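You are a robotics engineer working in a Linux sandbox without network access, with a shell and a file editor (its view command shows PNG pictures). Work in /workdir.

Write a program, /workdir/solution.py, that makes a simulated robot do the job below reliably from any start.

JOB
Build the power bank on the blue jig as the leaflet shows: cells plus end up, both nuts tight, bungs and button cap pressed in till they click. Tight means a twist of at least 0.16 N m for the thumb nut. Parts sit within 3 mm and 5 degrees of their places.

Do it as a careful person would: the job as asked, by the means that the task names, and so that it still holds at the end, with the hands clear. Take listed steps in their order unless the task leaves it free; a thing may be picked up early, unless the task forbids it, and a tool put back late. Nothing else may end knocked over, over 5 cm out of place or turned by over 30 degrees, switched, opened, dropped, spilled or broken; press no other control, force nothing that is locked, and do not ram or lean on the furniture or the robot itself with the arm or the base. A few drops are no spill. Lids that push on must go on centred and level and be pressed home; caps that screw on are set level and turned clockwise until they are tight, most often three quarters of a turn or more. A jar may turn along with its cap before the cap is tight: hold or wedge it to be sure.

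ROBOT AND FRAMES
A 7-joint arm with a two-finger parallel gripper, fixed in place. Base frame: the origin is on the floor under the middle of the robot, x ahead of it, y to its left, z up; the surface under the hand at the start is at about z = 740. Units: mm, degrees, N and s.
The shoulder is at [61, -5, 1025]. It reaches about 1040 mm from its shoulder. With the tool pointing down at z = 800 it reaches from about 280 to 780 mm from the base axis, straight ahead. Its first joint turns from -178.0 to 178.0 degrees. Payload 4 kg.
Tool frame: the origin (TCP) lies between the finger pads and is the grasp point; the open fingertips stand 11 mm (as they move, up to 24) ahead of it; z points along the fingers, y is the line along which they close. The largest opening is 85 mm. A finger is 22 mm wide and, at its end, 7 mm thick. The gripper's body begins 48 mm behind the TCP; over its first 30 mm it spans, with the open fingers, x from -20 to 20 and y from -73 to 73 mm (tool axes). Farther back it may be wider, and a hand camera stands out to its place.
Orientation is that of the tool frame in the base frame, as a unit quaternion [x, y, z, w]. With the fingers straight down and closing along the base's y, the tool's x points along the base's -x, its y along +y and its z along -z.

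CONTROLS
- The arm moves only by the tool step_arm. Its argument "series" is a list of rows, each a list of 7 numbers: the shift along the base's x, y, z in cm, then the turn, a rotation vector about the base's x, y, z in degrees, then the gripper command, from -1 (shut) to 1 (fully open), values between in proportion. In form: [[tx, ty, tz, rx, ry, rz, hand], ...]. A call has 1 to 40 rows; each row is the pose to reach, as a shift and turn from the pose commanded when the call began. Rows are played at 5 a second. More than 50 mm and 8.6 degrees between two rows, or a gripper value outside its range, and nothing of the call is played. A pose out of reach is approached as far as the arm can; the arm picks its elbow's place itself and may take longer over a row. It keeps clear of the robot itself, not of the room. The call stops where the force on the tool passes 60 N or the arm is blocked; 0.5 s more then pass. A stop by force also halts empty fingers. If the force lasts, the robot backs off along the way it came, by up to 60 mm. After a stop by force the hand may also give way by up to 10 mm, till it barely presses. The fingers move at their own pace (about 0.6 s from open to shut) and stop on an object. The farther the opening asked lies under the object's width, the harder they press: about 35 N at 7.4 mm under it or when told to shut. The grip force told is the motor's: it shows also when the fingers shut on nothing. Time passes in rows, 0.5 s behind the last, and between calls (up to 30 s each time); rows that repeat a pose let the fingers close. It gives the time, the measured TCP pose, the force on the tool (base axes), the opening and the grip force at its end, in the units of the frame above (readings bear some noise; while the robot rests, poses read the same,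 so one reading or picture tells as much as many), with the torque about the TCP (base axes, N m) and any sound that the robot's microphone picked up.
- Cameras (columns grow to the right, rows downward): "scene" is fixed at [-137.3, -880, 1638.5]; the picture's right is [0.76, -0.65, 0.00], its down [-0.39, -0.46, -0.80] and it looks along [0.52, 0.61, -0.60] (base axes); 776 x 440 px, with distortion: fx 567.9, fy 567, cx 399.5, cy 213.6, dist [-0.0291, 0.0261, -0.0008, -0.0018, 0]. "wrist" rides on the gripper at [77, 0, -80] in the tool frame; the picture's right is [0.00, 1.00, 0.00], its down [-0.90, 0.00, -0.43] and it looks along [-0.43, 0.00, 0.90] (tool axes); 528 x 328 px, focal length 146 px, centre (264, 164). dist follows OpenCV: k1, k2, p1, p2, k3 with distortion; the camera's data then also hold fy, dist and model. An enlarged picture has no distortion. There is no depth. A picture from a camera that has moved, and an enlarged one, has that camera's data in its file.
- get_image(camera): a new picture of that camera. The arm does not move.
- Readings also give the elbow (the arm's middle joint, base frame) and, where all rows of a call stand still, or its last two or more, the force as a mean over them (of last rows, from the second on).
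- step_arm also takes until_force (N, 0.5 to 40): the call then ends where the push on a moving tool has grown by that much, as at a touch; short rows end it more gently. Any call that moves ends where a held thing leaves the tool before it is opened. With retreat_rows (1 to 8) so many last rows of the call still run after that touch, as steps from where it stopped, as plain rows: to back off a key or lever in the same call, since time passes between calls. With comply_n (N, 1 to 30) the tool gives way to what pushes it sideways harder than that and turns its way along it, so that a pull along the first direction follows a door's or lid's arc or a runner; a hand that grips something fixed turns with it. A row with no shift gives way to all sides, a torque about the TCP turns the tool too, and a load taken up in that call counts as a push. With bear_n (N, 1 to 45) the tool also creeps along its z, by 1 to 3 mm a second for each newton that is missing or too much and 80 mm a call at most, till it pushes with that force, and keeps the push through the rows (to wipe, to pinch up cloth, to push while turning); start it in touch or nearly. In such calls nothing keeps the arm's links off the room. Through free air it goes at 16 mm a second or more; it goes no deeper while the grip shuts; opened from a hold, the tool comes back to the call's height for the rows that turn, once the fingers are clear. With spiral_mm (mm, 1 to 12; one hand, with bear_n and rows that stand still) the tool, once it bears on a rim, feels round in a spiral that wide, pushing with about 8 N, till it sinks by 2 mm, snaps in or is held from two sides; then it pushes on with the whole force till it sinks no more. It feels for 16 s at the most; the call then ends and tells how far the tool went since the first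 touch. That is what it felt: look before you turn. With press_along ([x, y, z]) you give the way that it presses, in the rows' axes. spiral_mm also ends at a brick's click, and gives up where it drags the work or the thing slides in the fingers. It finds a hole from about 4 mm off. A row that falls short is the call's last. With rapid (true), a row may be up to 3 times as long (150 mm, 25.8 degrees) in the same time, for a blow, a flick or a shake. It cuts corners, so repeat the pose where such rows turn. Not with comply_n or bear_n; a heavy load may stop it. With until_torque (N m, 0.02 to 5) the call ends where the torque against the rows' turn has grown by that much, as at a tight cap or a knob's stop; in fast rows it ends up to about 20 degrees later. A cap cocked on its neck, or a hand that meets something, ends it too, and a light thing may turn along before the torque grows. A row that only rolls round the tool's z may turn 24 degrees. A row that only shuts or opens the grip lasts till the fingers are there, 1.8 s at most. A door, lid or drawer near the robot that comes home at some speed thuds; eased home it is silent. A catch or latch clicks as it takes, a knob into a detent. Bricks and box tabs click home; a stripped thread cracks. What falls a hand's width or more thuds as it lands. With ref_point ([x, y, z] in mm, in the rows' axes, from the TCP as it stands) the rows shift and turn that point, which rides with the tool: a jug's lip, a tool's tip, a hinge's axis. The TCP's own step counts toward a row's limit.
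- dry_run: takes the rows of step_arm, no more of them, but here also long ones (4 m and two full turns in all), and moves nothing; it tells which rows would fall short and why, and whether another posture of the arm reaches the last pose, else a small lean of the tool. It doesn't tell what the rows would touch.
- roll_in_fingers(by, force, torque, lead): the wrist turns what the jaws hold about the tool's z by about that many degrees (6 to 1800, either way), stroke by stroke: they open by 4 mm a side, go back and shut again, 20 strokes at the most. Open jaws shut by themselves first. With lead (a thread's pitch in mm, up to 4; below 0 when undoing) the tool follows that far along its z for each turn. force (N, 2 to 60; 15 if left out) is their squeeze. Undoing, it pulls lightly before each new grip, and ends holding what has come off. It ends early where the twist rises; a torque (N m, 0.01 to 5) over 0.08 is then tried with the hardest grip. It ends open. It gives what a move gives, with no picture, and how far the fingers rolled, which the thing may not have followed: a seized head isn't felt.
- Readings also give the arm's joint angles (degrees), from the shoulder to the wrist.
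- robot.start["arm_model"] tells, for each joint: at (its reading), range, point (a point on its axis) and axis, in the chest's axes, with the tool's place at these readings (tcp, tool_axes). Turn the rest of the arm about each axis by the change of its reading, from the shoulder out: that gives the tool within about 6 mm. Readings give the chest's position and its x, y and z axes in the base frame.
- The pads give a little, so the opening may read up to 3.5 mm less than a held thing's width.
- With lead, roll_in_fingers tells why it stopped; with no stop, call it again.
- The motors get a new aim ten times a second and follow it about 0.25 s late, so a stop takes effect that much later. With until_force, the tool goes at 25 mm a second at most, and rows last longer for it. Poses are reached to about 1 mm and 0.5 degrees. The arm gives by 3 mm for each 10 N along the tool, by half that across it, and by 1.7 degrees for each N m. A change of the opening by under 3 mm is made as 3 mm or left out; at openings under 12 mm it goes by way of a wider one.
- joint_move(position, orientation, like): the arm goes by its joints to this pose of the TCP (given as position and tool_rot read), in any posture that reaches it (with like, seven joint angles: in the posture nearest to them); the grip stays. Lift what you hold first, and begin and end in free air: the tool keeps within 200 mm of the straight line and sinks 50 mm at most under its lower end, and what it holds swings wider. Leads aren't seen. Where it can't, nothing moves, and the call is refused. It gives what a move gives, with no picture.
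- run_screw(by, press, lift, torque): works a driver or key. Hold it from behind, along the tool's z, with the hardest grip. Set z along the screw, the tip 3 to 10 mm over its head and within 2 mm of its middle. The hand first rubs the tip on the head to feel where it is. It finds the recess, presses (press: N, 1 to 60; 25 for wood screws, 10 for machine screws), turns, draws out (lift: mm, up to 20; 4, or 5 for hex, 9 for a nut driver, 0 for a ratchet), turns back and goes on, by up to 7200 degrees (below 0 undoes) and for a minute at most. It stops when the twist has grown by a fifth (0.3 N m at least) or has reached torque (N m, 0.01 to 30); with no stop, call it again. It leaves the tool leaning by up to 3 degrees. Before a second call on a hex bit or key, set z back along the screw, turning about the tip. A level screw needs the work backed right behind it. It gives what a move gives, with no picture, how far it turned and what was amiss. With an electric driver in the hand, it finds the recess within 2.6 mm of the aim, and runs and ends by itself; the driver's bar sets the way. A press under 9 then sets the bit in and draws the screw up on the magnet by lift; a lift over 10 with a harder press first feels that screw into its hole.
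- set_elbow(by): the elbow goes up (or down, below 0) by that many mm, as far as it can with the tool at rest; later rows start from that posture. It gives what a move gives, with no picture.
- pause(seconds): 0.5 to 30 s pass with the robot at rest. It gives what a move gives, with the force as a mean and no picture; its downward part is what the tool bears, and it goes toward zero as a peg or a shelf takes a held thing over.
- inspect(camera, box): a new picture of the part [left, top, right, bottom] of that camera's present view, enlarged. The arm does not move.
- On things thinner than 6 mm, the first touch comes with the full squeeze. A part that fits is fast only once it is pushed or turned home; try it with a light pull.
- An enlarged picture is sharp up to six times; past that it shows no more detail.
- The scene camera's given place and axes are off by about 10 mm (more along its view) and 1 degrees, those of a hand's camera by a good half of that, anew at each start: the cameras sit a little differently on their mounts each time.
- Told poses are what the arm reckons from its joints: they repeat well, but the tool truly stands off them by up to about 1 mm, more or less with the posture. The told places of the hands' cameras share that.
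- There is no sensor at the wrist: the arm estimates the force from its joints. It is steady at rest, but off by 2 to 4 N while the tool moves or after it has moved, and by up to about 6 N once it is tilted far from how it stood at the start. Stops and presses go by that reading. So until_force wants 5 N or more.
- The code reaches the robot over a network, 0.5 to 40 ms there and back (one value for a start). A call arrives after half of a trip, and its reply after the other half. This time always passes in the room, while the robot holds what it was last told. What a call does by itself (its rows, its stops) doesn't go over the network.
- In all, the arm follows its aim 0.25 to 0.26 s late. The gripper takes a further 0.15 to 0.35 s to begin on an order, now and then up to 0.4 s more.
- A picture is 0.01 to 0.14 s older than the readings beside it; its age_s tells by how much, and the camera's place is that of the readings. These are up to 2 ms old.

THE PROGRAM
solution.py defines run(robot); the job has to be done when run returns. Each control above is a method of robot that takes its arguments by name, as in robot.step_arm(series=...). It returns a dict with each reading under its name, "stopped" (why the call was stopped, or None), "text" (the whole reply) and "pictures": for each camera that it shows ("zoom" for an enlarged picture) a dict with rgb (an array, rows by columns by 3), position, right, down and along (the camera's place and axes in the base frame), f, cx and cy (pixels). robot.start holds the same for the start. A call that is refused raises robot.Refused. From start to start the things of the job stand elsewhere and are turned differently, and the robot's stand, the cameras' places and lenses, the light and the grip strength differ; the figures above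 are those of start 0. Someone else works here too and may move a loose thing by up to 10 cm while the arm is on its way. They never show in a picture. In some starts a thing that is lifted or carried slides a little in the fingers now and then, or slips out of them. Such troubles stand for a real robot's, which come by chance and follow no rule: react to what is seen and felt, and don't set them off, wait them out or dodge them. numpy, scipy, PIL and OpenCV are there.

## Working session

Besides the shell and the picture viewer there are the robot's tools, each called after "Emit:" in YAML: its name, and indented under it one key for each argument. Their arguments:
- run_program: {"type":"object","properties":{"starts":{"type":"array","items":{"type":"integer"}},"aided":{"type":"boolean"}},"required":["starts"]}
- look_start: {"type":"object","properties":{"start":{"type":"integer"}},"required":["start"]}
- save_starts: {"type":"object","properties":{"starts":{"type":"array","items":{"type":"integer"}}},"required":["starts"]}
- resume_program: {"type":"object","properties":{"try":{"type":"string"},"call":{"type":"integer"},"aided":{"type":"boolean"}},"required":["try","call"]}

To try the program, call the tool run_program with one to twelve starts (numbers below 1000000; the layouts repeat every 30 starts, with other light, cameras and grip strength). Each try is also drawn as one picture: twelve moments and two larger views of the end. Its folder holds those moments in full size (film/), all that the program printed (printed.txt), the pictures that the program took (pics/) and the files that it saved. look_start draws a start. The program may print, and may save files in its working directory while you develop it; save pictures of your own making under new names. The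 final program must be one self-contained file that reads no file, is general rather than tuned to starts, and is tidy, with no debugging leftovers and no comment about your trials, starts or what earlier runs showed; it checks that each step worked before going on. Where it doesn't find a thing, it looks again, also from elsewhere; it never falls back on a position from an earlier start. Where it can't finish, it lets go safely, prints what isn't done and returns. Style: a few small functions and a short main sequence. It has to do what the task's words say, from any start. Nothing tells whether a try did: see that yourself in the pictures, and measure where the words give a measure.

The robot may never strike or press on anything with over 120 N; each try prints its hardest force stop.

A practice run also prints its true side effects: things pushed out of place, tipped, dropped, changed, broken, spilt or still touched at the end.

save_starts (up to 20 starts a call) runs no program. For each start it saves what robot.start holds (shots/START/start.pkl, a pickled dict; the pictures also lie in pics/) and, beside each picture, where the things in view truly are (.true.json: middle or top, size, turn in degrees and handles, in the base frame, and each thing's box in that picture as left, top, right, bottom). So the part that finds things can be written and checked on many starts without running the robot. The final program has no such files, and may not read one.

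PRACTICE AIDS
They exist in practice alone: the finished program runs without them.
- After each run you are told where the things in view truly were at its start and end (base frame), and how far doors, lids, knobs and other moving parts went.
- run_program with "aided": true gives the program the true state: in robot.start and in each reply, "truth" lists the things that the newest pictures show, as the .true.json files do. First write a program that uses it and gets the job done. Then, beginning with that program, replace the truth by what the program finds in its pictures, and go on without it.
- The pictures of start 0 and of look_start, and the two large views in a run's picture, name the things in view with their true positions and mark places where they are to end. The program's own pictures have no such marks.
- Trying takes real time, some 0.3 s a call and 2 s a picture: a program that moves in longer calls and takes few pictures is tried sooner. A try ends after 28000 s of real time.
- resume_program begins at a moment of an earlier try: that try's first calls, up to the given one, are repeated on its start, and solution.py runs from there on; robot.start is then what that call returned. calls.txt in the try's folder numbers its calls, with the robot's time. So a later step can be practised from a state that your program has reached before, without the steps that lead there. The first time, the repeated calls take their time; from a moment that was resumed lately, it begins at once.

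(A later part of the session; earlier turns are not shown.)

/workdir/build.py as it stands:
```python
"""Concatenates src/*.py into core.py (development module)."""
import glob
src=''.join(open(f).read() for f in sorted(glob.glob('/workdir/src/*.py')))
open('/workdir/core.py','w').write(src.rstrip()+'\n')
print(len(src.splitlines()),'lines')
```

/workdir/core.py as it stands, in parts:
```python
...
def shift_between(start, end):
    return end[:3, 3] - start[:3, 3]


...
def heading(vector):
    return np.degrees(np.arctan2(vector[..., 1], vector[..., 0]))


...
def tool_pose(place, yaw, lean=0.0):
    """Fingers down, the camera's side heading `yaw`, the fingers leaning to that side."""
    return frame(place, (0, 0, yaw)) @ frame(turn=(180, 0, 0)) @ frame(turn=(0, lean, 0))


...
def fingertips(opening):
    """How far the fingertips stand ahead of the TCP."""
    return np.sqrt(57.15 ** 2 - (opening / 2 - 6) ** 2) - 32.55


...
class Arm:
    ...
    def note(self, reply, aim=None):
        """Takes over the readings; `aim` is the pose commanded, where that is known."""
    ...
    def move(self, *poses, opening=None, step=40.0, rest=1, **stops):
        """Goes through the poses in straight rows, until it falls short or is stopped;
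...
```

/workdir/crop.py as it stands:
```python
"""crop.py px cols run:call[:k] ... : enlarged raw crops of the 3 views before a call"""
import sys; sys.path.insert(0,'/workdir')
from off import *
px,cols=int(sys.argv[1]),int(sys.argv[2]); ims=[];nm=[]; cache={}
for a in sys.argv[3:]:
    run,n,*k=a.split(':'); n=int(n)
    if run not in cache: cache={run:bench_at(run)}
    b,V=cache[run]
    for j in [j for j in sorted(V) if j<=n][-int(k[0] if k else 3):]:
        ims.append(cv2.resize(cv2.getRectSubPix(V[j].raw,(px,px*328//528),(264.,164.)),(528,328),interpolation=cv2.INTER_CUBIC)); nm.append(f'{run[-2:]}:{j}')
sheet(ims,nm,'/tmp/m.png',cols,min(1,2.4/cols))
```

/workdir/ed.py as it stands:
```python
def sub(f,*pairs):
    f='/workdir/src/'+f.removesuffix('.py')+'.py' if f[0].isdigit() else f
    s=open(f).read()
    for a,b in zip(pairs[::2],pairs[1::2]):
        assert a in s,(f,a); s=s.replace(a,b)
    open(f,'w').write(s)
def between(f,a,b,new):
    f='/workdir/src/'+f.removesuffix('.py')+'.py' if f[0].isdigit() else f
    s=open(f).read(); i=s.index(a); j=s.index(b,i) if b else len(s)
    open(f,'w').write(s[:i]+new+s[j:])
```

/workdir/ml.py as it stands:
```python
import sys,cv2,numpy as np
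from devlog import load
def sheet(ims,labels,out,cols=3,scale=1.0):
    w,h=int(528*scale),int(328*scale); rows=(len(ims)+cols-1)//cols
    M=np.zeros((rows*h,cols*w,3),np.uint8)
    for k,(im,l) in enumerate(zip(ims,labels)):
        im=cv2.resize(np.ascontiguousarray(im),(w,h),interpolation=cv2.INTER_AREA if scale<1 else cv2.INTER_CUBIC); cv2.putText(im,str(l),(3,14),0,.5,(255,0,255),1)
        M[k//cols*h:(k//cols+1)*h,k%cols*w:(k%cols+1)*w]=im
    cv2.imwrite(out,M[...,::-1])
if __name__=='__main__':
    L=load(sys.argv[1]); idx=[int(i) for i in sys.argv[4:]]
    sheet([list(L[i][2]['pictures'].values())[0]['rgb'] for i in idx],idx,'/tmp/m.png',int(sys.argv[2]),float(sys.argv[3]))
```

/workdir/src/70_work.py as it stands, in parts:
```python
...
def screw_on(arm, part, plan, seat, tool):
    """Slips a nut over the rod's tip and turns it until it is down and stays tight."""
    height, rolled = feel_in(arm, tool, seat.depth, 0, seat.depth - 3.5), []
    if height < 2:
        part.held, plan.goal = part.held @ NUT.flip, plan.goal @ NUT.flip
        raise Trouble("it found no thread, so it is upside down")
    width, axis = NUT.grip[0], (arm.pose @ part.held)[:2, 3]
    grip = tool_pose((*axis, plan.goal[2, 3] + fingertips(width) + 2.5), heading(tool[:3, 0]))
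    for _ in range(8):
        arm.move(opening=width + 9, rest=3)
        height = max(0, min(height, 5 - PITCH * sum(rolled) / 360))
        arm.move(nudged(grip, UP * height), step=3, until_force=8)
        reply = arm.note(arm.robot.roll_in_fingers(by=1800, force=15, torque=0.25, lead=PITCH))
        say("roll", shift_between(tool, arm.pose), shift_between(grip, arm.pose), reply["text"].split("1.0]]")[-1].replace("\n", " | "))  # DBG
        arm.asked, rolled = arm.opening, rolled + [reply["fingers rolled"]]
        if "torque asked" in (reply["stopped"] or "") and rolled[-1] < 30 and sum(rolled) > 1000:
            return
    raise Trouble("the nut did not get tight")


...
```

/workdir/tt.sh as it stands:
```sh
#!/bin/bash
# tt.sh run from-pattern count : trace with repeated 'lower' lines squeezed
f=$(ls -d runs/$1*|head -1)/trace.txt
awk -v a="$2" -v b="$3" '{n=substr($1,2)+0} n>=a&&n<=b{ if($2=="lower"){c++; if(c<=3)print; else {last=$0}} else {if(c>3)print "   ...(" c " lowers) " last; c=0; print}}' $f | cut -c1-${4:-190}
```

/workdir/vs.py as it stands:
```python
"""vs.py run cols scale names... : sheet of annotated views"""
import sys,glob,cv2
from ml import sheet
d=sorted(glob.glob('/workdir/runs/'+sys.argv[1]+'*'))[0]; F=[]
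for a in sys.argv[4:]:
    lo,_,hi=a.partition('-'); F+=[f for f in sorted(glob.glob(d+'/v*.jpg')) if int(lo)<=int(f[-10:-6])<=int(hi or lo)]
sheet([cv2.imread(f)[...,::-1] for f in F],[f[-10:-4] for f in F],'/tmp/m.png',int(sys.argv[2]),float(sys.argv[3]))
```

View /tmp/m.png

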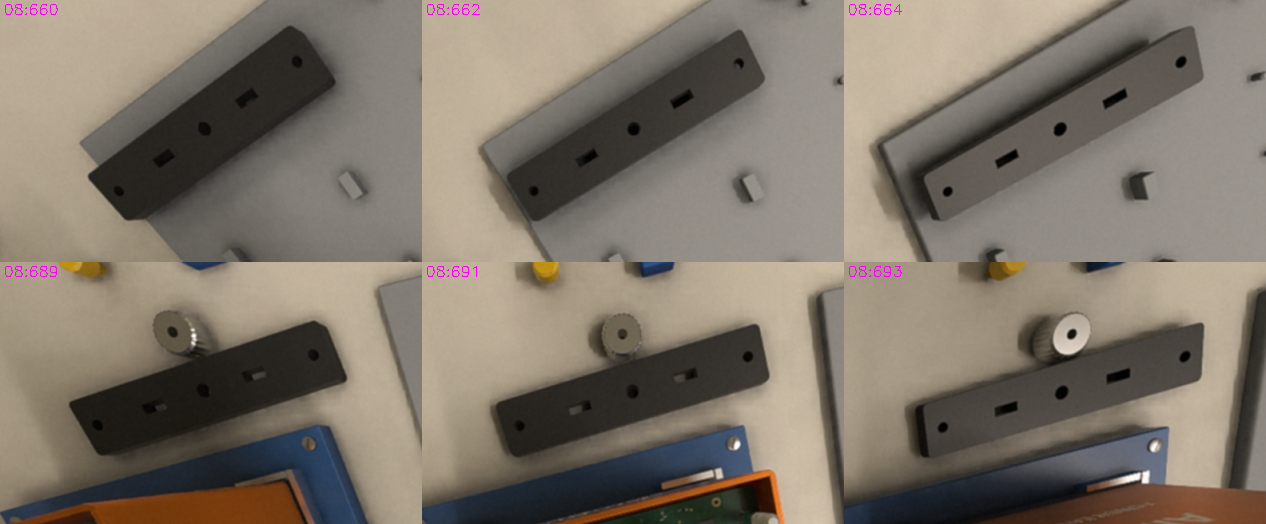

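```bash
cd /workdir && rm -f /tmp/m.png && python crop.py 190 3 027_start108:664 027_start108:693 027_start108:666:1 027_start108:695:1 027_start108:706:1
```

```text
(no output)
```

View /tmp/m.png

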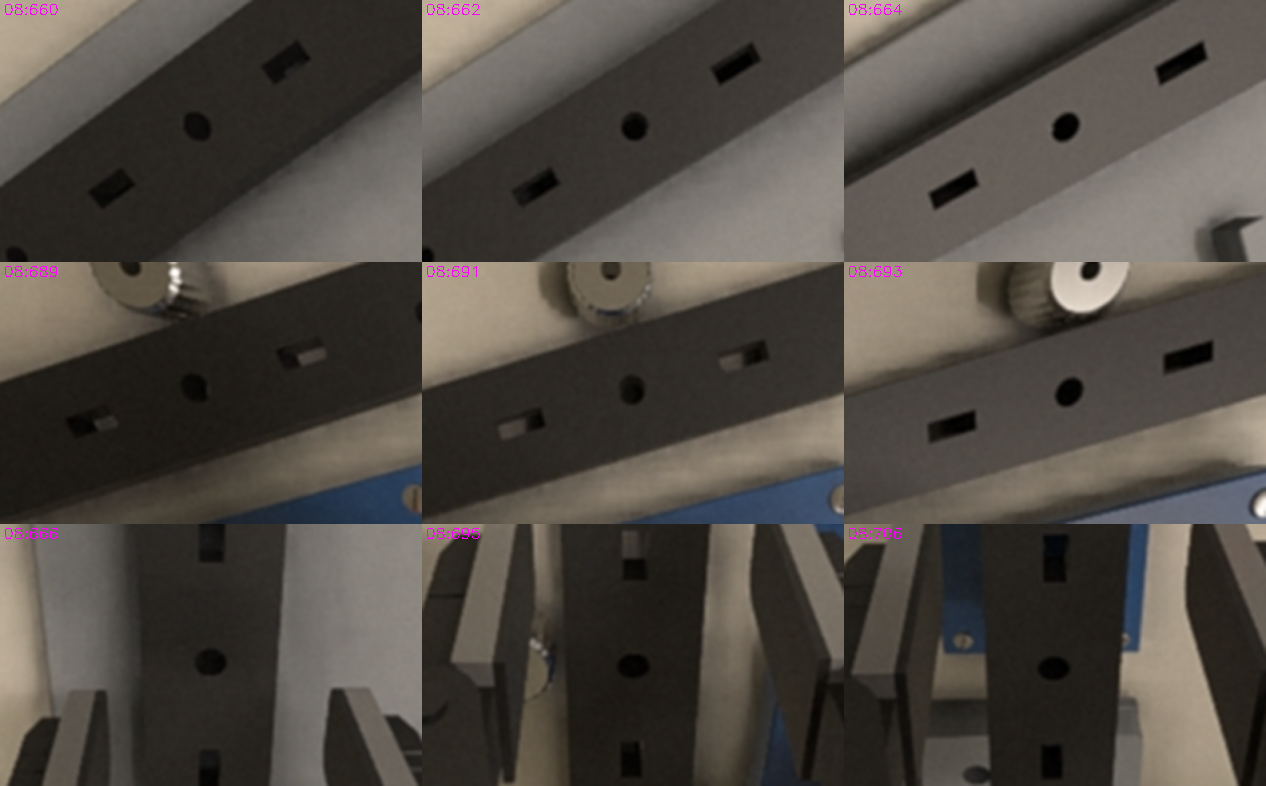

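```bash
cd /workdir && cat t_slips.py; grep -h "TROUBLE" runs/02[0-6]*/trace.txt | sed 's/^\[[0-9]*\] //' | sed 's/[0-9]\+/N/g' | cut -c1-80 | sort | uniq -c | sort -rn | head -20; for d in runs/026*; do echo $d $(grep -c TROUBLE $d/trace.txt) $(grep -v "^real\|^Done" $d/printed.txt | cut -d: -f1 | tr '\n' ','); done; grep -h "lower \[6.5\|lower \[7, -1\|lower \[7.0, -1" runs/026*/trace.txt | awk '{print $3,$8}' | sort | uniq -c | sort -k2,3 | awk '{printf "%s %s %s; ", $1,$2,$3}'
```

```text
import glob,pickle,numpy as np,sys,re
for d in sorted(sum((glob.glob('runs/'+a+'_*') for a in sys.argv[1:]),[])):
    L=pickle.load(open(d+'/log.pkl','rb')); T=open(d+'/trace.txt').read().split('\n')
    grips=[(int(t[1:t.index(']')]),t) for t in T if '] grip' in t]; plans=[(int(t[1:t.index(']')]),t) for t in T if '] plan' in t]; hov=[(int(t[1:t.index(']')]),t) for t in T if '] hover' in t]
    n=0
    for i,(nm,kw,r) in enumerate(L):
        if 'left the tool' in (r.get('stopped') or ''):
            g=max(x for x in grips if x[0]<=i); p=max(x for x in plans if x[0]<=i); h=max(x for x in hov if x[0]<=i); G=L[g[0]][2]; n+=1
            print(d[5:],i,h[1].split()[2].split('(')[0],'lift#',grips.index(g),'dt',round(r['time_s']-G['time_s'],1),'rise',round(r['position'][2]-G['position'][2]),'moved',round(np.hypot(*np.subtract(r['position'],G['position'])[:2])),'gf',G['grip_force'],'op',G['opening'],'->',r['opening'],r.get('heard'),p[1].split('tool z')[1])
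    print(d[5:],'lifts',len(grips),'slips',n)
     65 TROUBLE injected: the held thing left the tool
     34 TROUBLE the part did not go in
     24 TROUBLE stopped in row N: the held thing left the tool
     15 TROUBLE the arm was stopped on its way (stopped in row N: the held thing left th
      9 TROUBLE the fingers met something by the button cap
      5 TROUBLE there is no way to grip the bung
      5 TROUBLE there is no way to get at the spacer
      5 TROUBLE there is no way to get at the pillar
      5 TROUBLE the thumb nut has moved
      4 TROUBLE the cradle has moved
      3 TROUBLE there is no way to get at the thumb nut
      3 TROUBLE the part did not click
      3 TROUBLE the nut did not get tight
      3 TROUBLE stopped in row N: the arm was blocked (hand on something outside)
      2 TROUBLE the bung has moved
      1 TROUBLE the thumb nut was not gripped
      1 TROUBLE the spacer has moved
      1 TROUBLE the sleeve did not come up
      1 TROUBLE the pillar has moved
      1 TROUBLE the fingers met something by the cell
runs/026_start60 4 cell,spacer,lid,bung,
runs/026_start61 1 bung,
runs/026_start62 0
runs/026_start63 0
runs/026_start64 0
runs/026_start65 3 cell,bung,bung,
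runs/026_start66 3 board,thumb nut,thumb nut,
runs/026_start67 1 button cap,
runs/026_start68 2 pillar,bung,
runs/026_start69 0
runs/026_start70 6 thumb nut,thumb nut,thumb nut,thumb nut,thumb nut,thumb nut,dev trouble limit,
runs/026_start72 6 cradle,cell,cell,cell,cell,cell,
1 [6.5, 0.17]; 1 [6.5, 0.21]; 2 [6.5, 0.23]; 1 [6.5, 0.28]; 1 [6.5, 0.33]; 1 [6.5, 0.37]; 1 [6.5, 0.51]; 1 [6.5, 0.53]; 1 [6.5, 0.5]; 1 [6.5, 0.83]; 1 [7, 5.64]; 1 [7, 5.6]; 1 [7, 5.7]; 1 [7, 5.87]; 1 [7, 5.89]; 1 [7, 5.97]; 1 [7, 6.03]; 1 [7, 6.0]; 1 [7, 6.15]; 1 [7, 6.25]; 1 [7, 6.32]; 1 [7, 6.38]; 1 [7, 6.39]; 1 [7, 6.3]; 1 [7, 6.43]; 1 [7, 6.45]; 1 [7, 6.49]; 1 [7, 6.51]; 1 [7, 6.69]; 1 [7, 6.95]; 1 [7, 7.38]; 1 [7, 7.6]; 
```

```bash
cd /workdir && for s in 104 107 109 108 103; do echo $s; grep -h " roll " runs/027_start$s/trace.txt | cut -c1-170; done; grep -h " roll " runs/026_start70/trace.txt | cut -c1-170; grep -n "roll\|lower \[11\|lower \[10" runs/026_start6[01]/trace.txt | cut -c1-170
```

```text
104
[682] roll [-0.69, 0.09, 4.23] [-1.21, 0.21, 2.48]  | fingers rolled: 920.0 | strokes: 6
[685] roll [0.01, -0.61, 3.63] [-0.51, -0.49, 1.88]  | fingers rolled: 880.0 | strokes: 6
[688] roll [-0.69, -0.71, 3.53] [-1.21, -0.59, 1.78]  | fingers rolled: 379.0 | strokes: 5 | stopped: the twist at the wrist rose to the torque asked for
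[691] roll [0.81, -0.31, 2.13] [0.29, -0.19, 0.38]  | fingers rolled: 2.0 | strokes: 2 | stopped: the twist at the wrist rose to the torque asked for
[736] roll [0.4, -0.24, 4.42] [0.18, -0.4, 2.88]  | fingers rolled: 920.0 | strokes: 6
[739] roll [-50.7, 27.66, -9.68] [-50.92, 27.5, -11.22]  | stops so far: 1, the hardest at 64 N | stopped: the force on the tool passed its limit at 64 N (the readings ar
[742] roll [0.3, 0.26, 4.22] [0.08, 0.1, 2.68]  | stops so far: 1, the hardest at 64 N | fingers rolled: 0.0 | strokes: 0 | stopped: the jaws are shut, and hold nothing
[745] roll [0.5, 0.16, 5.32] [0.28, 0.0, 3.78]  | stops so far: 1, the hardest at 64 N | fingers rolled: 0.0 | strokes: 0 | stopped: the jaws are shut, and hold nothing
[748] roll [0.4, 0.06, 4.12] [0.18, -0.1, 2.58]  | stops so far: 1, the hardest at 64 N | fingers rolled: 0.0 | strokes: 0 | stopped: the jaws are shut, and hold nothing
[751] roll [0.4, 0.06, 4.12] [0.18, -0.1, 2.58]  | stops so far: 1, the hardest at 64 N | fingers rolled: 0.0 | strokes: 0 | stopped: the jaws are shut, and hold nothing
[754] roll [-0.1, 0.66, 5.42] [-0.32, 0.5, 3.88]  | stops so far: 1, the hardest at 64 N | fingers rolled: 0.0 | strokes: 0 | stopped: the jaws are shut, and hold nothing
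[757] roll [-0.2, -0.54, 4.02] [-0.42, -0.7, 2.48]  | stops so far: 1, the hardest at 64 N | fingers rolled: 0.0 | strokes: 0 | stopped: the jaws are shut, and hold nothi
107
[598] roll [-1.54, 1.61, 5.61] [-0.92, 1.58, 4.05]  | fingers rolled: 930.0 | strokes: 6
[601] roll [-1.54, 0.71, 6.01] [-0.92, 0.68, 4.45]  | fingers rolled: 880.0 | strokes: 6
[604] roll [-0.94, -1.29, 7.51] [-0.32, -1.32, 5.95]  | heard: thud | fingers rolled: 0.0 | strokes: 0 | stopped: the grip shut on nothing
[607] roll [-0.34, 0.21, 2.01] [0.28, 0.18, 0.45]  | fingers rolled: 0.0 | strokes: 0 | stopped: the jaws are shut, and hold nothing
[610] roll [-0.74, 0.11, 2.81] [-0.12, 0.08, 1.25]  | fingers rolled: 0.0 | strokes: 0 | stopped: the jaws are shut, and hold nothing
[613] roll [-0.74, 0.11, 2.81] [-0.12, 0.08, 1.25]  | fingers rolled: 0.0 | strokes: 0 | stopped: the jaws are shut, and hold nothing
[616] roll [-0.64, -0.09, 2.51] [-0.02, -0.12, 0.95]  | fingers rolled: 0.0 | strokes: 0 | stopped: the jaws are shut, and hold nothing
[619] roll [-0.64, -0.09, 2.51] [-0.02, -0.12, 0.95]  | fingers rolled: 0.0 | strokes: 0 | stopped: the jaws are shut, and hold nothing
109
[562] roll [-1.82, 0.19, 4.73] [-0.68, 0.29, 2.99]  | fingers rolled: 920.0 | strokes: 6
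[565] roll [-1.82, 0.19, 3.73] [-0.68, 0.29, 1.99]  | fingers rolled: 880.0 | strokes: 6
[568] roll [-1.92, -1.01, 3.73] [-0.78, -0.91, 1.99]  | fingers rolled: 387.0 | strokes: 5 | stopped: the twist at the wrist rose to the torque asked for
[571] roll [-0.92, -0.41, 1.23] [0.22, -0.31, -0.51]  | fingers rolled: 2.0 | strokes: 2 | stopped: the twist at the wrist rose to the torque asked for
[629] roll [-1.86, -1.04, 4.26] [0.22, -0.21, 2.59]  | fingers rolled: 910.0 | strokes: 6
[632] roll [-3.46, -2.34, 4.46] [-1.38, -1.51, 2.79]  | fingers rolled: 160.0 | strokes: 2 | stopped: the grip shut on nothing
[635] roll [-2.06, -0.84, 3.96] [0.02, -0.01, 2.29]  | fingers rolled: 0.0 | strokes: 0 | stopped: the jaws are shut, and hold nothing
[638] roll [-2.06, -0.84, 3.96] [0.02, -0.01, 2.29]  | fingers rolled: 0.0 | strokes: 0 | stopped: the jaws are shut, and hold nothing
[641] roll [-1.96, -0.94, 4.86] [0.12, -0.11, 3.19]  | fingers rolled: 0.0 | strokes: 0 | stopped: the jaws are shut, and hold nothing
[644] roll [-1.96, -0.84, 3.66] [0.12, -0.01, 1.99]  | fingers rolled: 0.0 | strokes: 0 | stopped: the jaws are shut, and hold nothing
[647] roll [-2.06, -0.84, 4.86] [0.02, -0.01, 3.19]  | fingers rolled: 0.0 | strokes: 0 | stopped: the jaws are shut, and hold nothing
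[650] roll [-1.96, -0.94, 3.86] [0.12, -0.11, 2.19]  | fingers rolled: 0.0 | strokes: 0 | stopped: the jaws are shut, and hold nothing
108
[749] roll [-1.78, 0.1, 3.6] [-0.22, -0.22, 2.88]  | fingers rolled: 920.0 | strokes: 6
[752] roll [-0.88, -3.1, 9.6] [0.68, -3.42, 8.88]  | fingers rolled: 0.0 | strokes: 0 | stopped: the grip shut on nothing
[755] roll [-1.38, 1.6, 0.3] [0.18, 1.28, -0.42]  | fingers rolled: 930.0 | strokes: 6
[758] roll [-15.48, 28.3, -1.5] [-13.92, 27.98, -2.22]  | stops so far: 1, the hardest at 63 N | stopped: the force on the tool passed its limit at 63 N (the readings are
[761] roll [-13.08, 26.7, -0.6] [-11.52, 26.38, -1.32]  | stops so far: 1, the hardest at 63 N | fingers rolled: 0.0 | strokes: 0 | stopped: the jaws are shut, and hold n
[764] roll [0.92, 1.1, -0.6] [2.48, 0.78, -1.32]  | stops so far: 1, the hardest at 63 N | fingers rolled: 326.0 | strokes: 4 | stopped: the twist at the wrist rose to th
[767] roll [-1.98, 0.8, 1.2] [-0.42, 0.48, 0.48]  | stops so far: 1, the hardest at 63 N | fingers rolled: 2.0 | strokes: 2 | stopped: the twist at the wrist rose to the 
[883] roll [-0.48, -0.85, 4.08] [-0.22, -0.89, 3.18]  | stops so far: 1, the hardest at 63 N | fingers rolled: 930.0 | strokes: 6
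[886] roll [-0.08, -0.15, 3.18] [0.18, -0.19, 2.28]  | stops so far: 1, the hardest at 63 N | fingers rolled: 880.0 | strokes: 6
[889] roll [-0.38, -0.15, 1.78] [-0.12, -0.19, 0.88]  | stops so far: 1, the hardest at 63 N | fingers rolled: 353.0 | strokes: 5 | stopped: the twist at the wrist rose t
[892] roll [-0.18, 0.15, 1.18] [0.08, 0.11, 0.28]  | stops so far: 1, the hardest at 63 N | fingers rolled: 1.0 | strokes: 2 | stopped: the twist at the wrist rose to the
103
[610] roll [-7.08, -1.61, 4.23] [-0.84, 0.08, 2.72]  | fingers rolled: 930.0 | strokes: 6
[613] roll [-7.38, -0.21, 3.33] [-1.14, 1.48, 1.82]  | fingers rolled: 880.0 | strokes: 6
[616] roll [-7.38, -1.81, 3.33] [-1.14, -0.12, 1.82]  | fingers rolled: 353.0 | strokes: 5 | stopped: the twist at the wrist rose to the torque asked for
[619] roll [-6.08, -1.71, 1.83] [0.16, -0.02, 0.32]  | fingers rolled: 2.0 | strokes: 2 | stopped: the twist at the wrist rose to the torque asked for
[772] roll [0.62, 0.41, 4.89] [0.48, 0.28, 2.72]  | fingers rolled: 920.0 | strokes: 6
[775] roll [0.32, 1.61, 3.99] [0.18, 1.48, 1.82]  | fingers rolled: 880.0 | strokes: 6
[778] roll [-0.38, 1.21, 2.99] [-0.52, 1.08, 0.82]  | fingers rolled: 379.0 | strokes: 5 | stopped: the twist at the wrist rose to the torque asked for
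[781] roll [1.32, 0.71, 2.79] [1.18, 0.58, 0.62]  | fingers rolled: 2.0 | strokes: 2 | stopped: the twist at the wrist rose to the torque asked for
[397] roll [0.09, -0.32, 7.56]  | fingers rolled: 763.0 | strokes: 6 | stopped: the grip shut on nothing
[398] roll [0.09, -0.32, 7.56]  | fingers rolled: 0.0 | strokes: 0 | stopped: the jaws are shut, and hold nothing
[399] roll [0.09, -0.32, 7.56]  | fingers rolled: 0.0 | strokes: 0 | stopped: the jaws are shut, and hold nothing
[400] roll [0.09, -0.32, 7.56]  | fingers rolled: 0.0 | strokes: 0 | stopped: the jaws are shut, and hold nothing
[401] roll [0.09, -0.32, 7.56]  | fingers rolled: 0.0 | strokes: 0 | stopped: the jaws are shut, and hold nothing
[402] roll [0.09, -0.32, 7.56]  | fingers rolled: 0.0 | strokes: 0 | stopped: the jaws are shut, and hold nothing
[403] roll [0.09, -0.32, 7.56]  | fingers rolled: 0.0 | strokes: 0 | stopped: the jaws are shut, and hold nothing
[404] roll [0.09, -0.32, 7.56]  | fingers rolled: 0.0 | strokes: 0 | stopped: the jaws are shut, and hold nothing
runs/026_start60/trace.txt:242:[503] lower [110, -3] end [0.42, -0.08, -0.98] True [-0.2, -1.3, 2.3] [-0.12, -0.02, 0.2] 32.0
runs/026_start60/trace.txt:281:[586] lower [11, 0] end [-0.65, -0.41, 4.57] True [3.1, -0.1, 3.0] [0.05, 0.71, 0.43] 22.8
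runs/026_start60/trace.txt:282:[587] roll [-2.25, 0.09, 3.37]  | fingers rolled: 930.0 | strokes: 6
runs/026_start60/trace.txt:283:[588] roll [-1.45, 0.09, 1.17]  | fingers rolled: 900.0 | strokes: 6
runs/026_start60/trace.txt:284:[589] roll [-1.85, -0.41, 0.77]  | fingers rolled: 328.0 | strokes: 4 | stopped: the twist at the wrist rose to the torque asked for
runs/026_start60/trace.txt:285:[590] roll [-1.15, -0.31, 1.07]  | fingers rolled: 2.0 | strokes: 2 | stopped: the twist at the wrist rose to the torque asked for
runs/026_start60/trace.txt:305:[632] lower [11, 0] end [0.28, 0.2, 10.94] True [1.6, -1.2, 1.7] [0.05, 0.31, 0.34] 22.4
runs/026_start60/trace.txt:306:[634] lower [10.94, 0.0] end [-0.04, -0.0, 11.04] True [0.7, -1.0, 3.0] [0.18, 0.22, 0.42] 22.4
runs/026_start60/trace.txt:307:[636] lower [11.04, 0.0] end [-0.98, -0.6, 4.44] True [0.6, 1.0, 2.2] [-0.17, 0.31, 0.34] 22.1
runs/026_start60/trace.txt:308:[637] roll [-2.92, -0.5, 1.64]  | fingers rolled: 930.0 | strokes: 6
runs/026_start60/trace.txt:309:[638] roll [-1.42, -0.8, -0.66]  | fingers rolled: 900.0 | strokes: 6
runs/026_start60/trace.txt:310:[639] roll [-1.82, -0.6, -0.66]  | fingers rolled: 322.0 | strokes: 4 | stopped: the twist at the wrist rose to the torque asked for
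runs/026_start60/trace.txt:311:[640] roll [-2.62, -0.5, -0.36]  | fingers rolled: 2.0 | strokes: 2 | stopped: the twist at the wrist rose to the torque asked for
runs/026_start61/trace.txt:181:[342] lower [110, -3] end [0.65, 0.5, -0.46] True [0.7, 2.1, -1.0] [-0.3, 0.06, 0.01] 32.0
runs/026_start61/trace.txt:205:[383] lower [11, 0] end [0.21, 0.58, 5.29] True [0.7, 2.3, -0.6] [-0.19, 0.05, 0.13] 22.8
runs/026_start61/trace.txt:206:[384] roll [0.21, 1.08, 4.79]  | fingers rolled: 930.0 | strokes: 6
runs/026_start61/trace.txt:207:[385] roll [-1.49, 0.78, 4.19]  | fingers rolled: 900.0 | strokes: 6
runs/026_start61/trace.txt:208:[386] roll [-1.49, -0.22, 4.99]  | fingers rolled: 321.0 | strokes: 4 | stopped: the twist at the wrist rose to the torque asked for
runs/026_start61/trace.txt:209:[387] roll [-1.29, -0.22, 4.99]  | fingers rolled: 1.0 | strokes: 2 | stopped: the twist at the wrist rose to the torque asked for
runs/026_start61/trace.txt:221:[407] lower [11, 0] end [0.33, -0.17, 5.18] True [0.5, 2.5, -0.6] [-0.36, -0.03, -0.01] 22.0
runs/026_start61/trace.txt:222:[408] roll [0.93, 0.43, 4.18]  | fingers rolled: 920.0 | strokes: 6
runs/026_start61/trace.txt:223:[409] roll [-0.37, -0.37, 3.78]  | fingers rolled: 900.0 | strokes: 6
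runs/026_start61/trace.txt:224:[410] roll [0.33, -0.67, 3.88]  | fingers rolled: 331.0 | strokes: 4 | stopped: the twist at the wrist rose to the torque asked for
runs/026_start61/trace.txt:225:[411] roll [-0.57, -1.17, 4.18]  | fingers rolled: 2.0 | strokes: 2 | stopped: the twist at the wrist rose to the torque asked for
```

```bash
cd /workdir && cat ed.py && python - <<'E'
from ed import *
between('70_work','''    width, axis = NUT.grip[0], (arm.pose @ part.held)[:2, 3]''','''        reply = arm.note(arm.robot.roll_in_fingers''','''    width = NUT.grip[0]
    place = np.r_[(arm.pose @ part.held)[:2, 3], plan.goal[2, 3] + fingertips(width) + 2]
    for _ in range(8):
        height = max(0, min(height, 5 - PITCH * sum(rolled) / 360))
        arm.move(opening=width + 9, rest=3)
        arm.move(tool_pose(place + UP * height, heading(arm.pose[:3, 0])), step=3, until_force=8)
''')
sub('70_work','shift_between(grip, arm.pose), reply["text"]','arm.pose[:3, 3] - place, arm.reply["joint angles"], reply["text"]')
E
sed -n '/^def screw_on/,/^def press_in/p' src/70_work.py; for s in 100 101 102 107; do echo "#### $s"; grep "=====\|TROUBLE\|INJECT" runs/027_start$s/trace.txt | cut -c1-120 | grep -B1 -A3 "TROUBLE" | grep -v "^--" | tail -22; done
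```

```text
def sub(f,*pairs):
    f='/workdir/src/'+f.removesuffix('.py')+'.py' if f[0].isdigit() else f
    s=open(f).read()
    for a,b in zip(pairs[::2],pairs[1::2]):
        assert a in s,(f,a); s=s.replace(a,b)
    open(f,'w').write(s)
def between(f,a,b,new):
    f='/workdir/src/'+f.removesuffix('.py')+'.py' if f[0].isdigit() else f
    s=open(f).read(); i=s.index(a); j=s.index(b,i) if b else len(s)
    open(f,'w').write(s[:i]+new+s[j:])
def screw_on(arm, part, plan, seat, tool):
    """Slips a nut over the rod's tip and turns it until it is down and stays tight."""
    height, rolled = feel_in(arm, tool, seat.depth, 0, seat.depth - 3.5), []
    if height < 2:
        part.held, plan.goal = part.held @ NUT.flip, plan.goal @ NUT.flip
        raise Trouble("it found no thread, so it is upside down")
    width = NUT.grip[0]
    place = np.r_[(arm.pose @ part.held)[:2, 3], plan.goal[2, 3] + fingertips(width) + 2]
    for _ in range(8):
        height = max(0, min(height, 5 - PITCH * sum(rolled) / 360))
        arm.move(opening=width + 9, rest=3)
        arm.move(tool_pose(place + UP * height, heading(arm.pose[:3, 0])), step=3, until_force=8)
        reply = arm.note(arm.robot.roll_in_fingers(by=1800, force=15, torque=0.25, lead=PITCH))
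        say("roll", shift_between(tool, arm.pose), arm.pose[:3, 3] - place, arm.reply["joint angles"], reply["text"].split("1.0]]")[-1].replace("\n", " | "))  # DBG
        arm.asked, rolled = arm.opening, rolled + [reply["fingers rolled"]]
        if "torque asked" in (reply["stopped"] or "") and rolled[-1] < 30 and sum(rolled) > 1000:
            return
    raise Trouble("the nut did not get tight")


def press_in(arm, part, plan, seat, tool):
#### 100
[249] INJECT [539.8, 248.7, 939.2] 3.2
[250] TROUBLE injected: the held thing left the tool
[279] ===== contact bar 0
[300] ===== spacer -69
[319] ===== spacer 69
[355] INJECT [582.0, -17.3, 913.7] 14.8
[356] TROUBLE injected: the held thing left the tool
#### 101
[124] ===== cell -10.5
[138] TROUBLE stopped in row 10: the held thing left the tool
[196] TROUBLE it is not in its place
#### 102
[125] ===== cell -10.5
[139] TROUBLE stopped in row 1: the held thing left the tool
[164] ===== cell 10.5
[184] ===== cell 31.5
[205] ===== cell 52.5
[285] INJECT [530.7, 16.9, 913.3] 14.8
[286] TROUBLE injected: the held thing left the tool
[317] ===== spacer -69
[332] TROUBLE stopped in row 11: the held thing left the tool
[390] TROUBLE stopped in row 20: the held thing left the tool
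[464] ===== spacer 69
[741] TROUBLE the spacer has moved
#### 107
[272] ===== pillar 69
[299] ===== contact bar 0
[314] INJECT [529.1, -184.5, 914.0] 14.8
[315] TROUBLE injected: the held thing left the tool
[345] ===== spacer -69
[365] ===== spacer 69
[374] TROUBLE the spacer has moved
[401] INJECT [458.8, -16.5, 915.4] 3.5
[402] TROUBLE injected: the held thing left the tool
[428] ===== board 0
[443] INJECT [571.8, -122.2, 914.5] 14.5
[444] TROUBLE injected: the held thing left the tool
[485] TROUBLE there is no way to get at the board
[509] ===== sleeve 0
[525] INJECT [778.2, 383.8, 964.6] 23.2
[526] TROUBLE injected: the held thing left the tool
[556] ===== lid 0
[578] ===== thumb nut -69
[620] TROUBLE the nut did not get tight
[649] TROUBLE the fingers met something by the thumb nut
[661] TROUBLE the fingers met something by the thumb nut
[674] TROUBLE the fingers met something by the thumb nut
```

```bash
cd /workdir && python - <<'E'
from ed import *
sub('70_work','fingertips(width) + 2]','fingertips(width) + 2.5]')
E
python build.py; ./tt.sh 027_start101 124 200 170; echo; ./tt.sh 027_start102 317 470 150 | grep -v "lower\|vote"; tail -5 runs/027_start102/printed.txt
```

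```text
1601 lines
[124] confirm cell(546.0,174.7,789.3 y90.4 t0.0 s0.59) [-0.48, 0.15, -0.02]
[124] checkpoint 124
[124] ===== cell -10.5
[130] measure cell(688.0,225.1,772.7 y16.9 t0.6 s0.61) cell(688.0,225.2,772.7 y14.4 t0.8 s0.60)
[130] vote 0.99
[130] plan 0.5 18.3 [11, 11] drop 0 tool z [0.0, 0.01, -1.0] [0.0, 0.0, -1.0] held [0.0, -0.0, 63.01]
[132] hover cell(688.6,225.4,772.6 y16.4 t0.6 s0.61) [0.62, 0.28, -0.08]
[134] lower [0] end [0.02, -0.12, -0.41] False [-1.7, 0.6, 1.9] [-0.06, -0.25, 0.12] 30.1
[135] grip 17.9 27.7 [-2.1, 0.3, 0.8]
[138] TROUBLE stopped in row 10: the held thing left the tool
[144] around False cell(693.9,197.3,748.5 y49.1 t90.1 s0.61)
[150] measure cell(693.7,196.9,748.8 y49.1 t90.2 s0.62) cell(693.7,196.9,748.8 y49.2 t90.4 s0.62)
[150] vote 0.37
[150] plan 2.0 18.3 [11, 11] drop 0 tool z [-0.02, -0.01, -1.0] [-0.0, 0.0, -1.0] held [-6.0, 0.0, 19.51]
[152] hover cell(693.9,196.5,748.8 y49.4 t90.2 s0.46) [0.2, -0.37, -0.01]
[154] lower [0] end [-0.04, -0.57, -0.42] False [0.3, 0.1, 1.2] [0.01, -0.01, 0.05] 29.4
[155] grip 17.9 28.0 [0.3, 0.4, 1.4]
[160] held 0.47 shift [-0.36, 0.04, 0.52] turn [-0.0, -0.02, 0.0] 17.9
[160] held 0.51 shift [-0.77, -0.08, 1.82] turn [-0.0, -2.05, 0.01] 17.9
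[162] lower [1, -6] end [0.4, 0.47, -0.82] True [0.4, -0.6, 1.8] [0.08, -0.01, 0.2] 17.9
[172] measure cell(309.9,372.5,749.4 y-123.5 t89.6 s0.58) cell(309.9,372.5,749.3 y-123.5 t89.4 s0.58)
[172] vote 0.5
[172] plan 8.96 18.3 [11, 11] drop 0 tool z [0.73, -0.46, -0.51] [-0.13, -0.48, -0.87] held [24.25, -0.0, 69.37]
[175] hover cell(309.7,372.4,749.3 y-124.0 t89.6 s0.43) [-0.2, -0.1, -0.02]
[177] lower [0] end [-0.06, 0.02, 0.69] False [1.0, -2.1, 1.5] [0.16, 0.28, 0.27] 29.4
[178] grip 17.9 28.3 [1.0, -1.7, 1.6]
[181] astray [20.7, 61.8, -36.9, 55.5, 45.5, 98.8, 22.5] [34.17, 57.07, 0.0, 57.15, 19.19, 89.33, 36.85] [0.7, 6.65, 5.83]
[185] held 0.14 shift [0.12, 0.01, 0.11] turn [0.0, -0.01, -0.0] 17.9
[185] held 0.2 shift [-2.01, -0.08, -3.38] turn [-0.0, -1.96, 0.0] 17.9
[185] guide cradle(546.3,205.9,764.0 y90.3 t0.0 s0.17) [-0.01, -0.16, 0.0]
[187] lower [19, -3] end [-0.08, -0.18, 1.19] True [-1.5, 1.0, -0.2] [-0.11, -0.01, 0.27] 17.9
[190] confirm cell(545.1,196.0,789.0 y90.3 t0.0 s0.14) [-1.23, 0.5, -0.26]
[196] measure cell(547.1,173.3,783.0 y23.6 t0.1 s0.44) cell(546.9,174.4,782.3 y20.6 t4.7 s0.41)
[196] vote 0.0
[196] confirm again cell(546.1,195.5,789.4 y90.3 t0.0 s0.12) cell(547.1,173.3,783.0 y23.6 t0.1 s0.44)
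[196] TROUBLE it is not in its place

[317] confirm bar(546.0,104.5,826.0 y89.7 t0.0 s0.74) [0.6, 0.54, 0.49]
[317] checkpoint 317
[317] ===== spacer -69
[324] measure spacer(343.2,-121.7,744.5 y-1.5 t0.2 s0.64) spacer(343.1,-121.6,744.5 y-79.2 t2.2 s0.64)
[324] plan 2.99 11.7 [11, 11] drop 0.5 tool z [-0.17, 0.05, -0.98] [-0.17, 0.0, -0.98] held [1.56, -0.0, 26.46]
[326] hover spacer(343.6,-121.7,744.6 y-1.1 t0.2 s0.55) [0.4, -0.01, 0.04]
[329] grip 12.0 30.1 [-1.2, 0.2, 0.9]
[332] TROUBLE stopped in row 11: the held thing left the tool
[338] around False spacer(613.8,94.0,744.8 y10.0 t90.0 s0.34)
[344] measure spacer(606.4,101.5,743.4 y-0.1 t0.0 s0.08) spacer(606.3,101.0,746.6 y-64.0 t51.4 s0.09)
[344] around False spacer(476.1,-348.3,743.4 y0.0 t0.0 s0.29)
[351] measure spacer(481.8,-341.8,760.8 y-0.4 t90.1 s0.11) spacer(486.6,-341.4,745.3 y-179.7 t38.1 s0.13)
[351] around False spacer(488.1,-350.3,752.8 y65.5 t90.0 s0.29)
[357] measure spacer(496.2,-340.6,745.5 y-134.5 t0.0 s0.10) spacer(495.8,-341.9,745.8 y-140.1 t38.8 s0.13)
[357] around True spacer(536.6,195.7,826.6 y-1.2 t89.8 s0.44)
[363] measure spacer(531.0,190.0,746.5 y179.9 t90.0 s0.20) spacer(531.1,189.8,746.5 y178.7 t71.5 s0.22)
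[363] around True spacer(553.0,186.9,780.8 y89.8 t90.0 s0.43)
[369] measure spacer(550.6,183.0,817.8 y-0.1 t90.1 s0.35) spacer(550.5,183.1,817.9 y0.3 t91.5 s0.37)
[369] around True spacer(579.2,203.0,756.8 y18.2 t90.0 s0.43)
[375] measure spacer(582.9,198.7,745.5 y90.5 t89.7 s0.24) spacer(582.9,198.6,745.8 y89.0 t87.1 s0.25)
[382] measure spacer(784.7,-305.4,743.5 y0.9 t0.1 s0.61) spacer(784.7,-305.4,743.5 y7.9 t0.2 s0.61)
[382] plan 5.02 11.7 [11, 11] drop 0 tool z [0.3, -0.17, -0.94] [0.24, 0.24, -0.94] held [-9.08, -0.0, 26.06]
[384] hover spacer(785.0,-305.2,743.5 y0.9 t0.1 s0.63) [0.28, 0.16, 0.04]
[387] grip 12.0 30.3 [0.8, -0.4, 0.6]
[390] TROUBLE stopped in row 20: the held thing left the tool
[396] around False spacer(564.3,-66.0,754.1 y87.7 t89.9 s0.64)
[402] measure spacer(564.6,-65.6,753.6 y89.5 t90.2 s0.74) spacer(564.6,-65.6,753.3 y89.4 t90.1 s0.73)
[408] measure board(587.3,-119.8,755.9 y90.0 t179.4 s0.58) board(587.4,-119.8,756.0 y89.9 t176.1 s0.57)
[408] plan 4.44 7.2 [11, 11] drop 0 tool z [-0.01, -0.0, -1.0] [-0.0, -0.0, -1.0] held [32.0, -0.0, 25.55]
[410] hover board(587.4,-120.1,755.9 y90.0 t0.6 s0.68) [0.11, -0.27, 0.01]
[413] grip 7.2 34.7 [-0.7, -0.1, 3.0]
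[417] held 0.72 shift [0.18, -0.16, 0.33] turn [0.0, -0.02, -0.02] 7.2
[417] held 0.72 shift [0.2, -0.12, 0.57] turn [0.0, -0.21, -0.02] 7.2
[428] measure spacer(564.4,-65.6,753.6 y88.4 t89.8 s0.70) spacer(564.5,-65.7,753.3 y88.2 t88.9 s0.68)
[428] plan 5.04 9.0 [6, 11] drop 0 tool z [0.0, -0.02, -1.0] [0.0, -0.0, -1.0] held [9.73, 4.5, 22.58]
[431] hover spacer(564.3,-66.4,753.7 y88.4 t89.8 s0.80) [-0.17, -0.74, 0.07]
[434] grip 8.8 34.8 [-0.8, -0.3, 1.7]
[438] held 0.43 shift [-0.16, 0.07, 0.18] turn [-0.01, -0.0, -0.0] 8.8
[438] held 0.42 shift [-1.29, 0.34, 3.14] turn [-0.01, 2.32, -0.0] 8.8
[449] measure spacer(283.9,-390.7,745.1 y120.2 t89.9 s0.57) spacer(283.9,-390.7,745.1 y120.2 t89.9 s0.57)
[449] plan 10.04 11.7 [11, 11] drop 0.82 tool z [-0.75, -0.44, -0.5] [0.0, 0.5, -0.87] held [-3.5, -0.0, 27.39]
[452] hover spacer(283.6,-391.0,745.2 y119.9 t89.9 s0.43) [-0.35, -0.28, 0.05]
[455] grip 11.5 27.7 [-3.7, 1.8, 0.5]
[459] held 0.62 shift [0.36, 0.03, -0.29] turn [-0.01, -0.13, 0.0] 11.5
[459] held 0.62 shift [0.43, 0.03, -0.36] turn [-0.0, -0.37, 0.0] 11.5
[459] guide rod(545.7,35.9,861.0 y0.0 t0.0 s0.61) [0.48, 0.97, 0.05]
[464] confirm spacer(545.3,34.7,835.6 y89.9 t0.0 s0.76) [0.12, -0.28, 1.13]
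[464] checkpoint 464
[464] ===== spacer 69
spacer: stopped in row 11: the held thing left the tool; trying again
spacer: stopped in row 20: the held thing left the tool; trying again
spacer: the spacer has moved; trying again
Not done: a spacer could not be built in
real time 3356 cpu 949 MB 467 calls 1135 pics 447
```

```bash
cd /workdir && rm -f /tmp/m.png && python vs.py 027_start101 3 0.8 175 185 190-196; grep -a "^\s*1[78][0-9]\b" runs/027_start101/calls.txt | cut -c1-200 | sed -n 6,20p
```

```text
175 331.5 s inspect
176 332.4 s step_arm
177 334.8 s step_arm
178 336.3 s step_arm
179 337.6 s step_arm
180 342.4 s step_arm
181 344.9 s step_arm
182 346.9 s step_arm
183 349.2 s joint_move
184 350.8 s step_arm
185 350.8 s inspect
186 352.0 s step_arm
187 354.9 s step_arm
188 356.2 s step_arm
189 357.7 s step_armTraceback (most recent call last):
  File "/workdir/vs.py", line 6, in <module>
    lo,_,hi=a.partition('-'); F+=[f for f in sorted(glob.glob(d+'/v*.jpg')) if int(lo)<=int(f[-10:-6])<=int(hi or lo)]
                                                                                        ~~~^^^^^^^^^^^
ValueError: invalid literal for int() with base 10: '074_'
```

View /tmp/m.png

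```text
The path /tmp/m.png does not exist. Please provide a valid path.
```

```bash
cd /workdir && ls runs/027_start101/v01[789]* ; sed -i "s/int(f\[-10:-6\])/int(f.split('\/v')[-1][:4])/; s/f\[-10:-4\]/f.split('\/v')[-1][:-4]/" vs.py; rm -f /tmp/m.png && python vs.py 027_start101 3 0.8 175 185 190-196
```

```text
runs/027_start101/v0172_1.jpg
runs/027_start101/v0172_2.jpg
runs/027_start101/v0172_3.jpg
runs/027_start101/v0175_1.jpg
runs/027_start101/v0185_1.jpg
runs/027_start101/v0185_2.jpg
runs/027_start101/v0185_3.jpg
runs/027_start101/v0185_4.jpg
runs/027_start101/v0185_5.jpg
runs/027_start101/v0185_6.jpg
runs/027_start101/v0185_7.jpg
runs/027_start101/v0190_1.jpg
runs/027_start101/v0196_1.jpg
runs/027_start101/v0196_2.jpg
runs/027_start101/v0196_3.jpg
```

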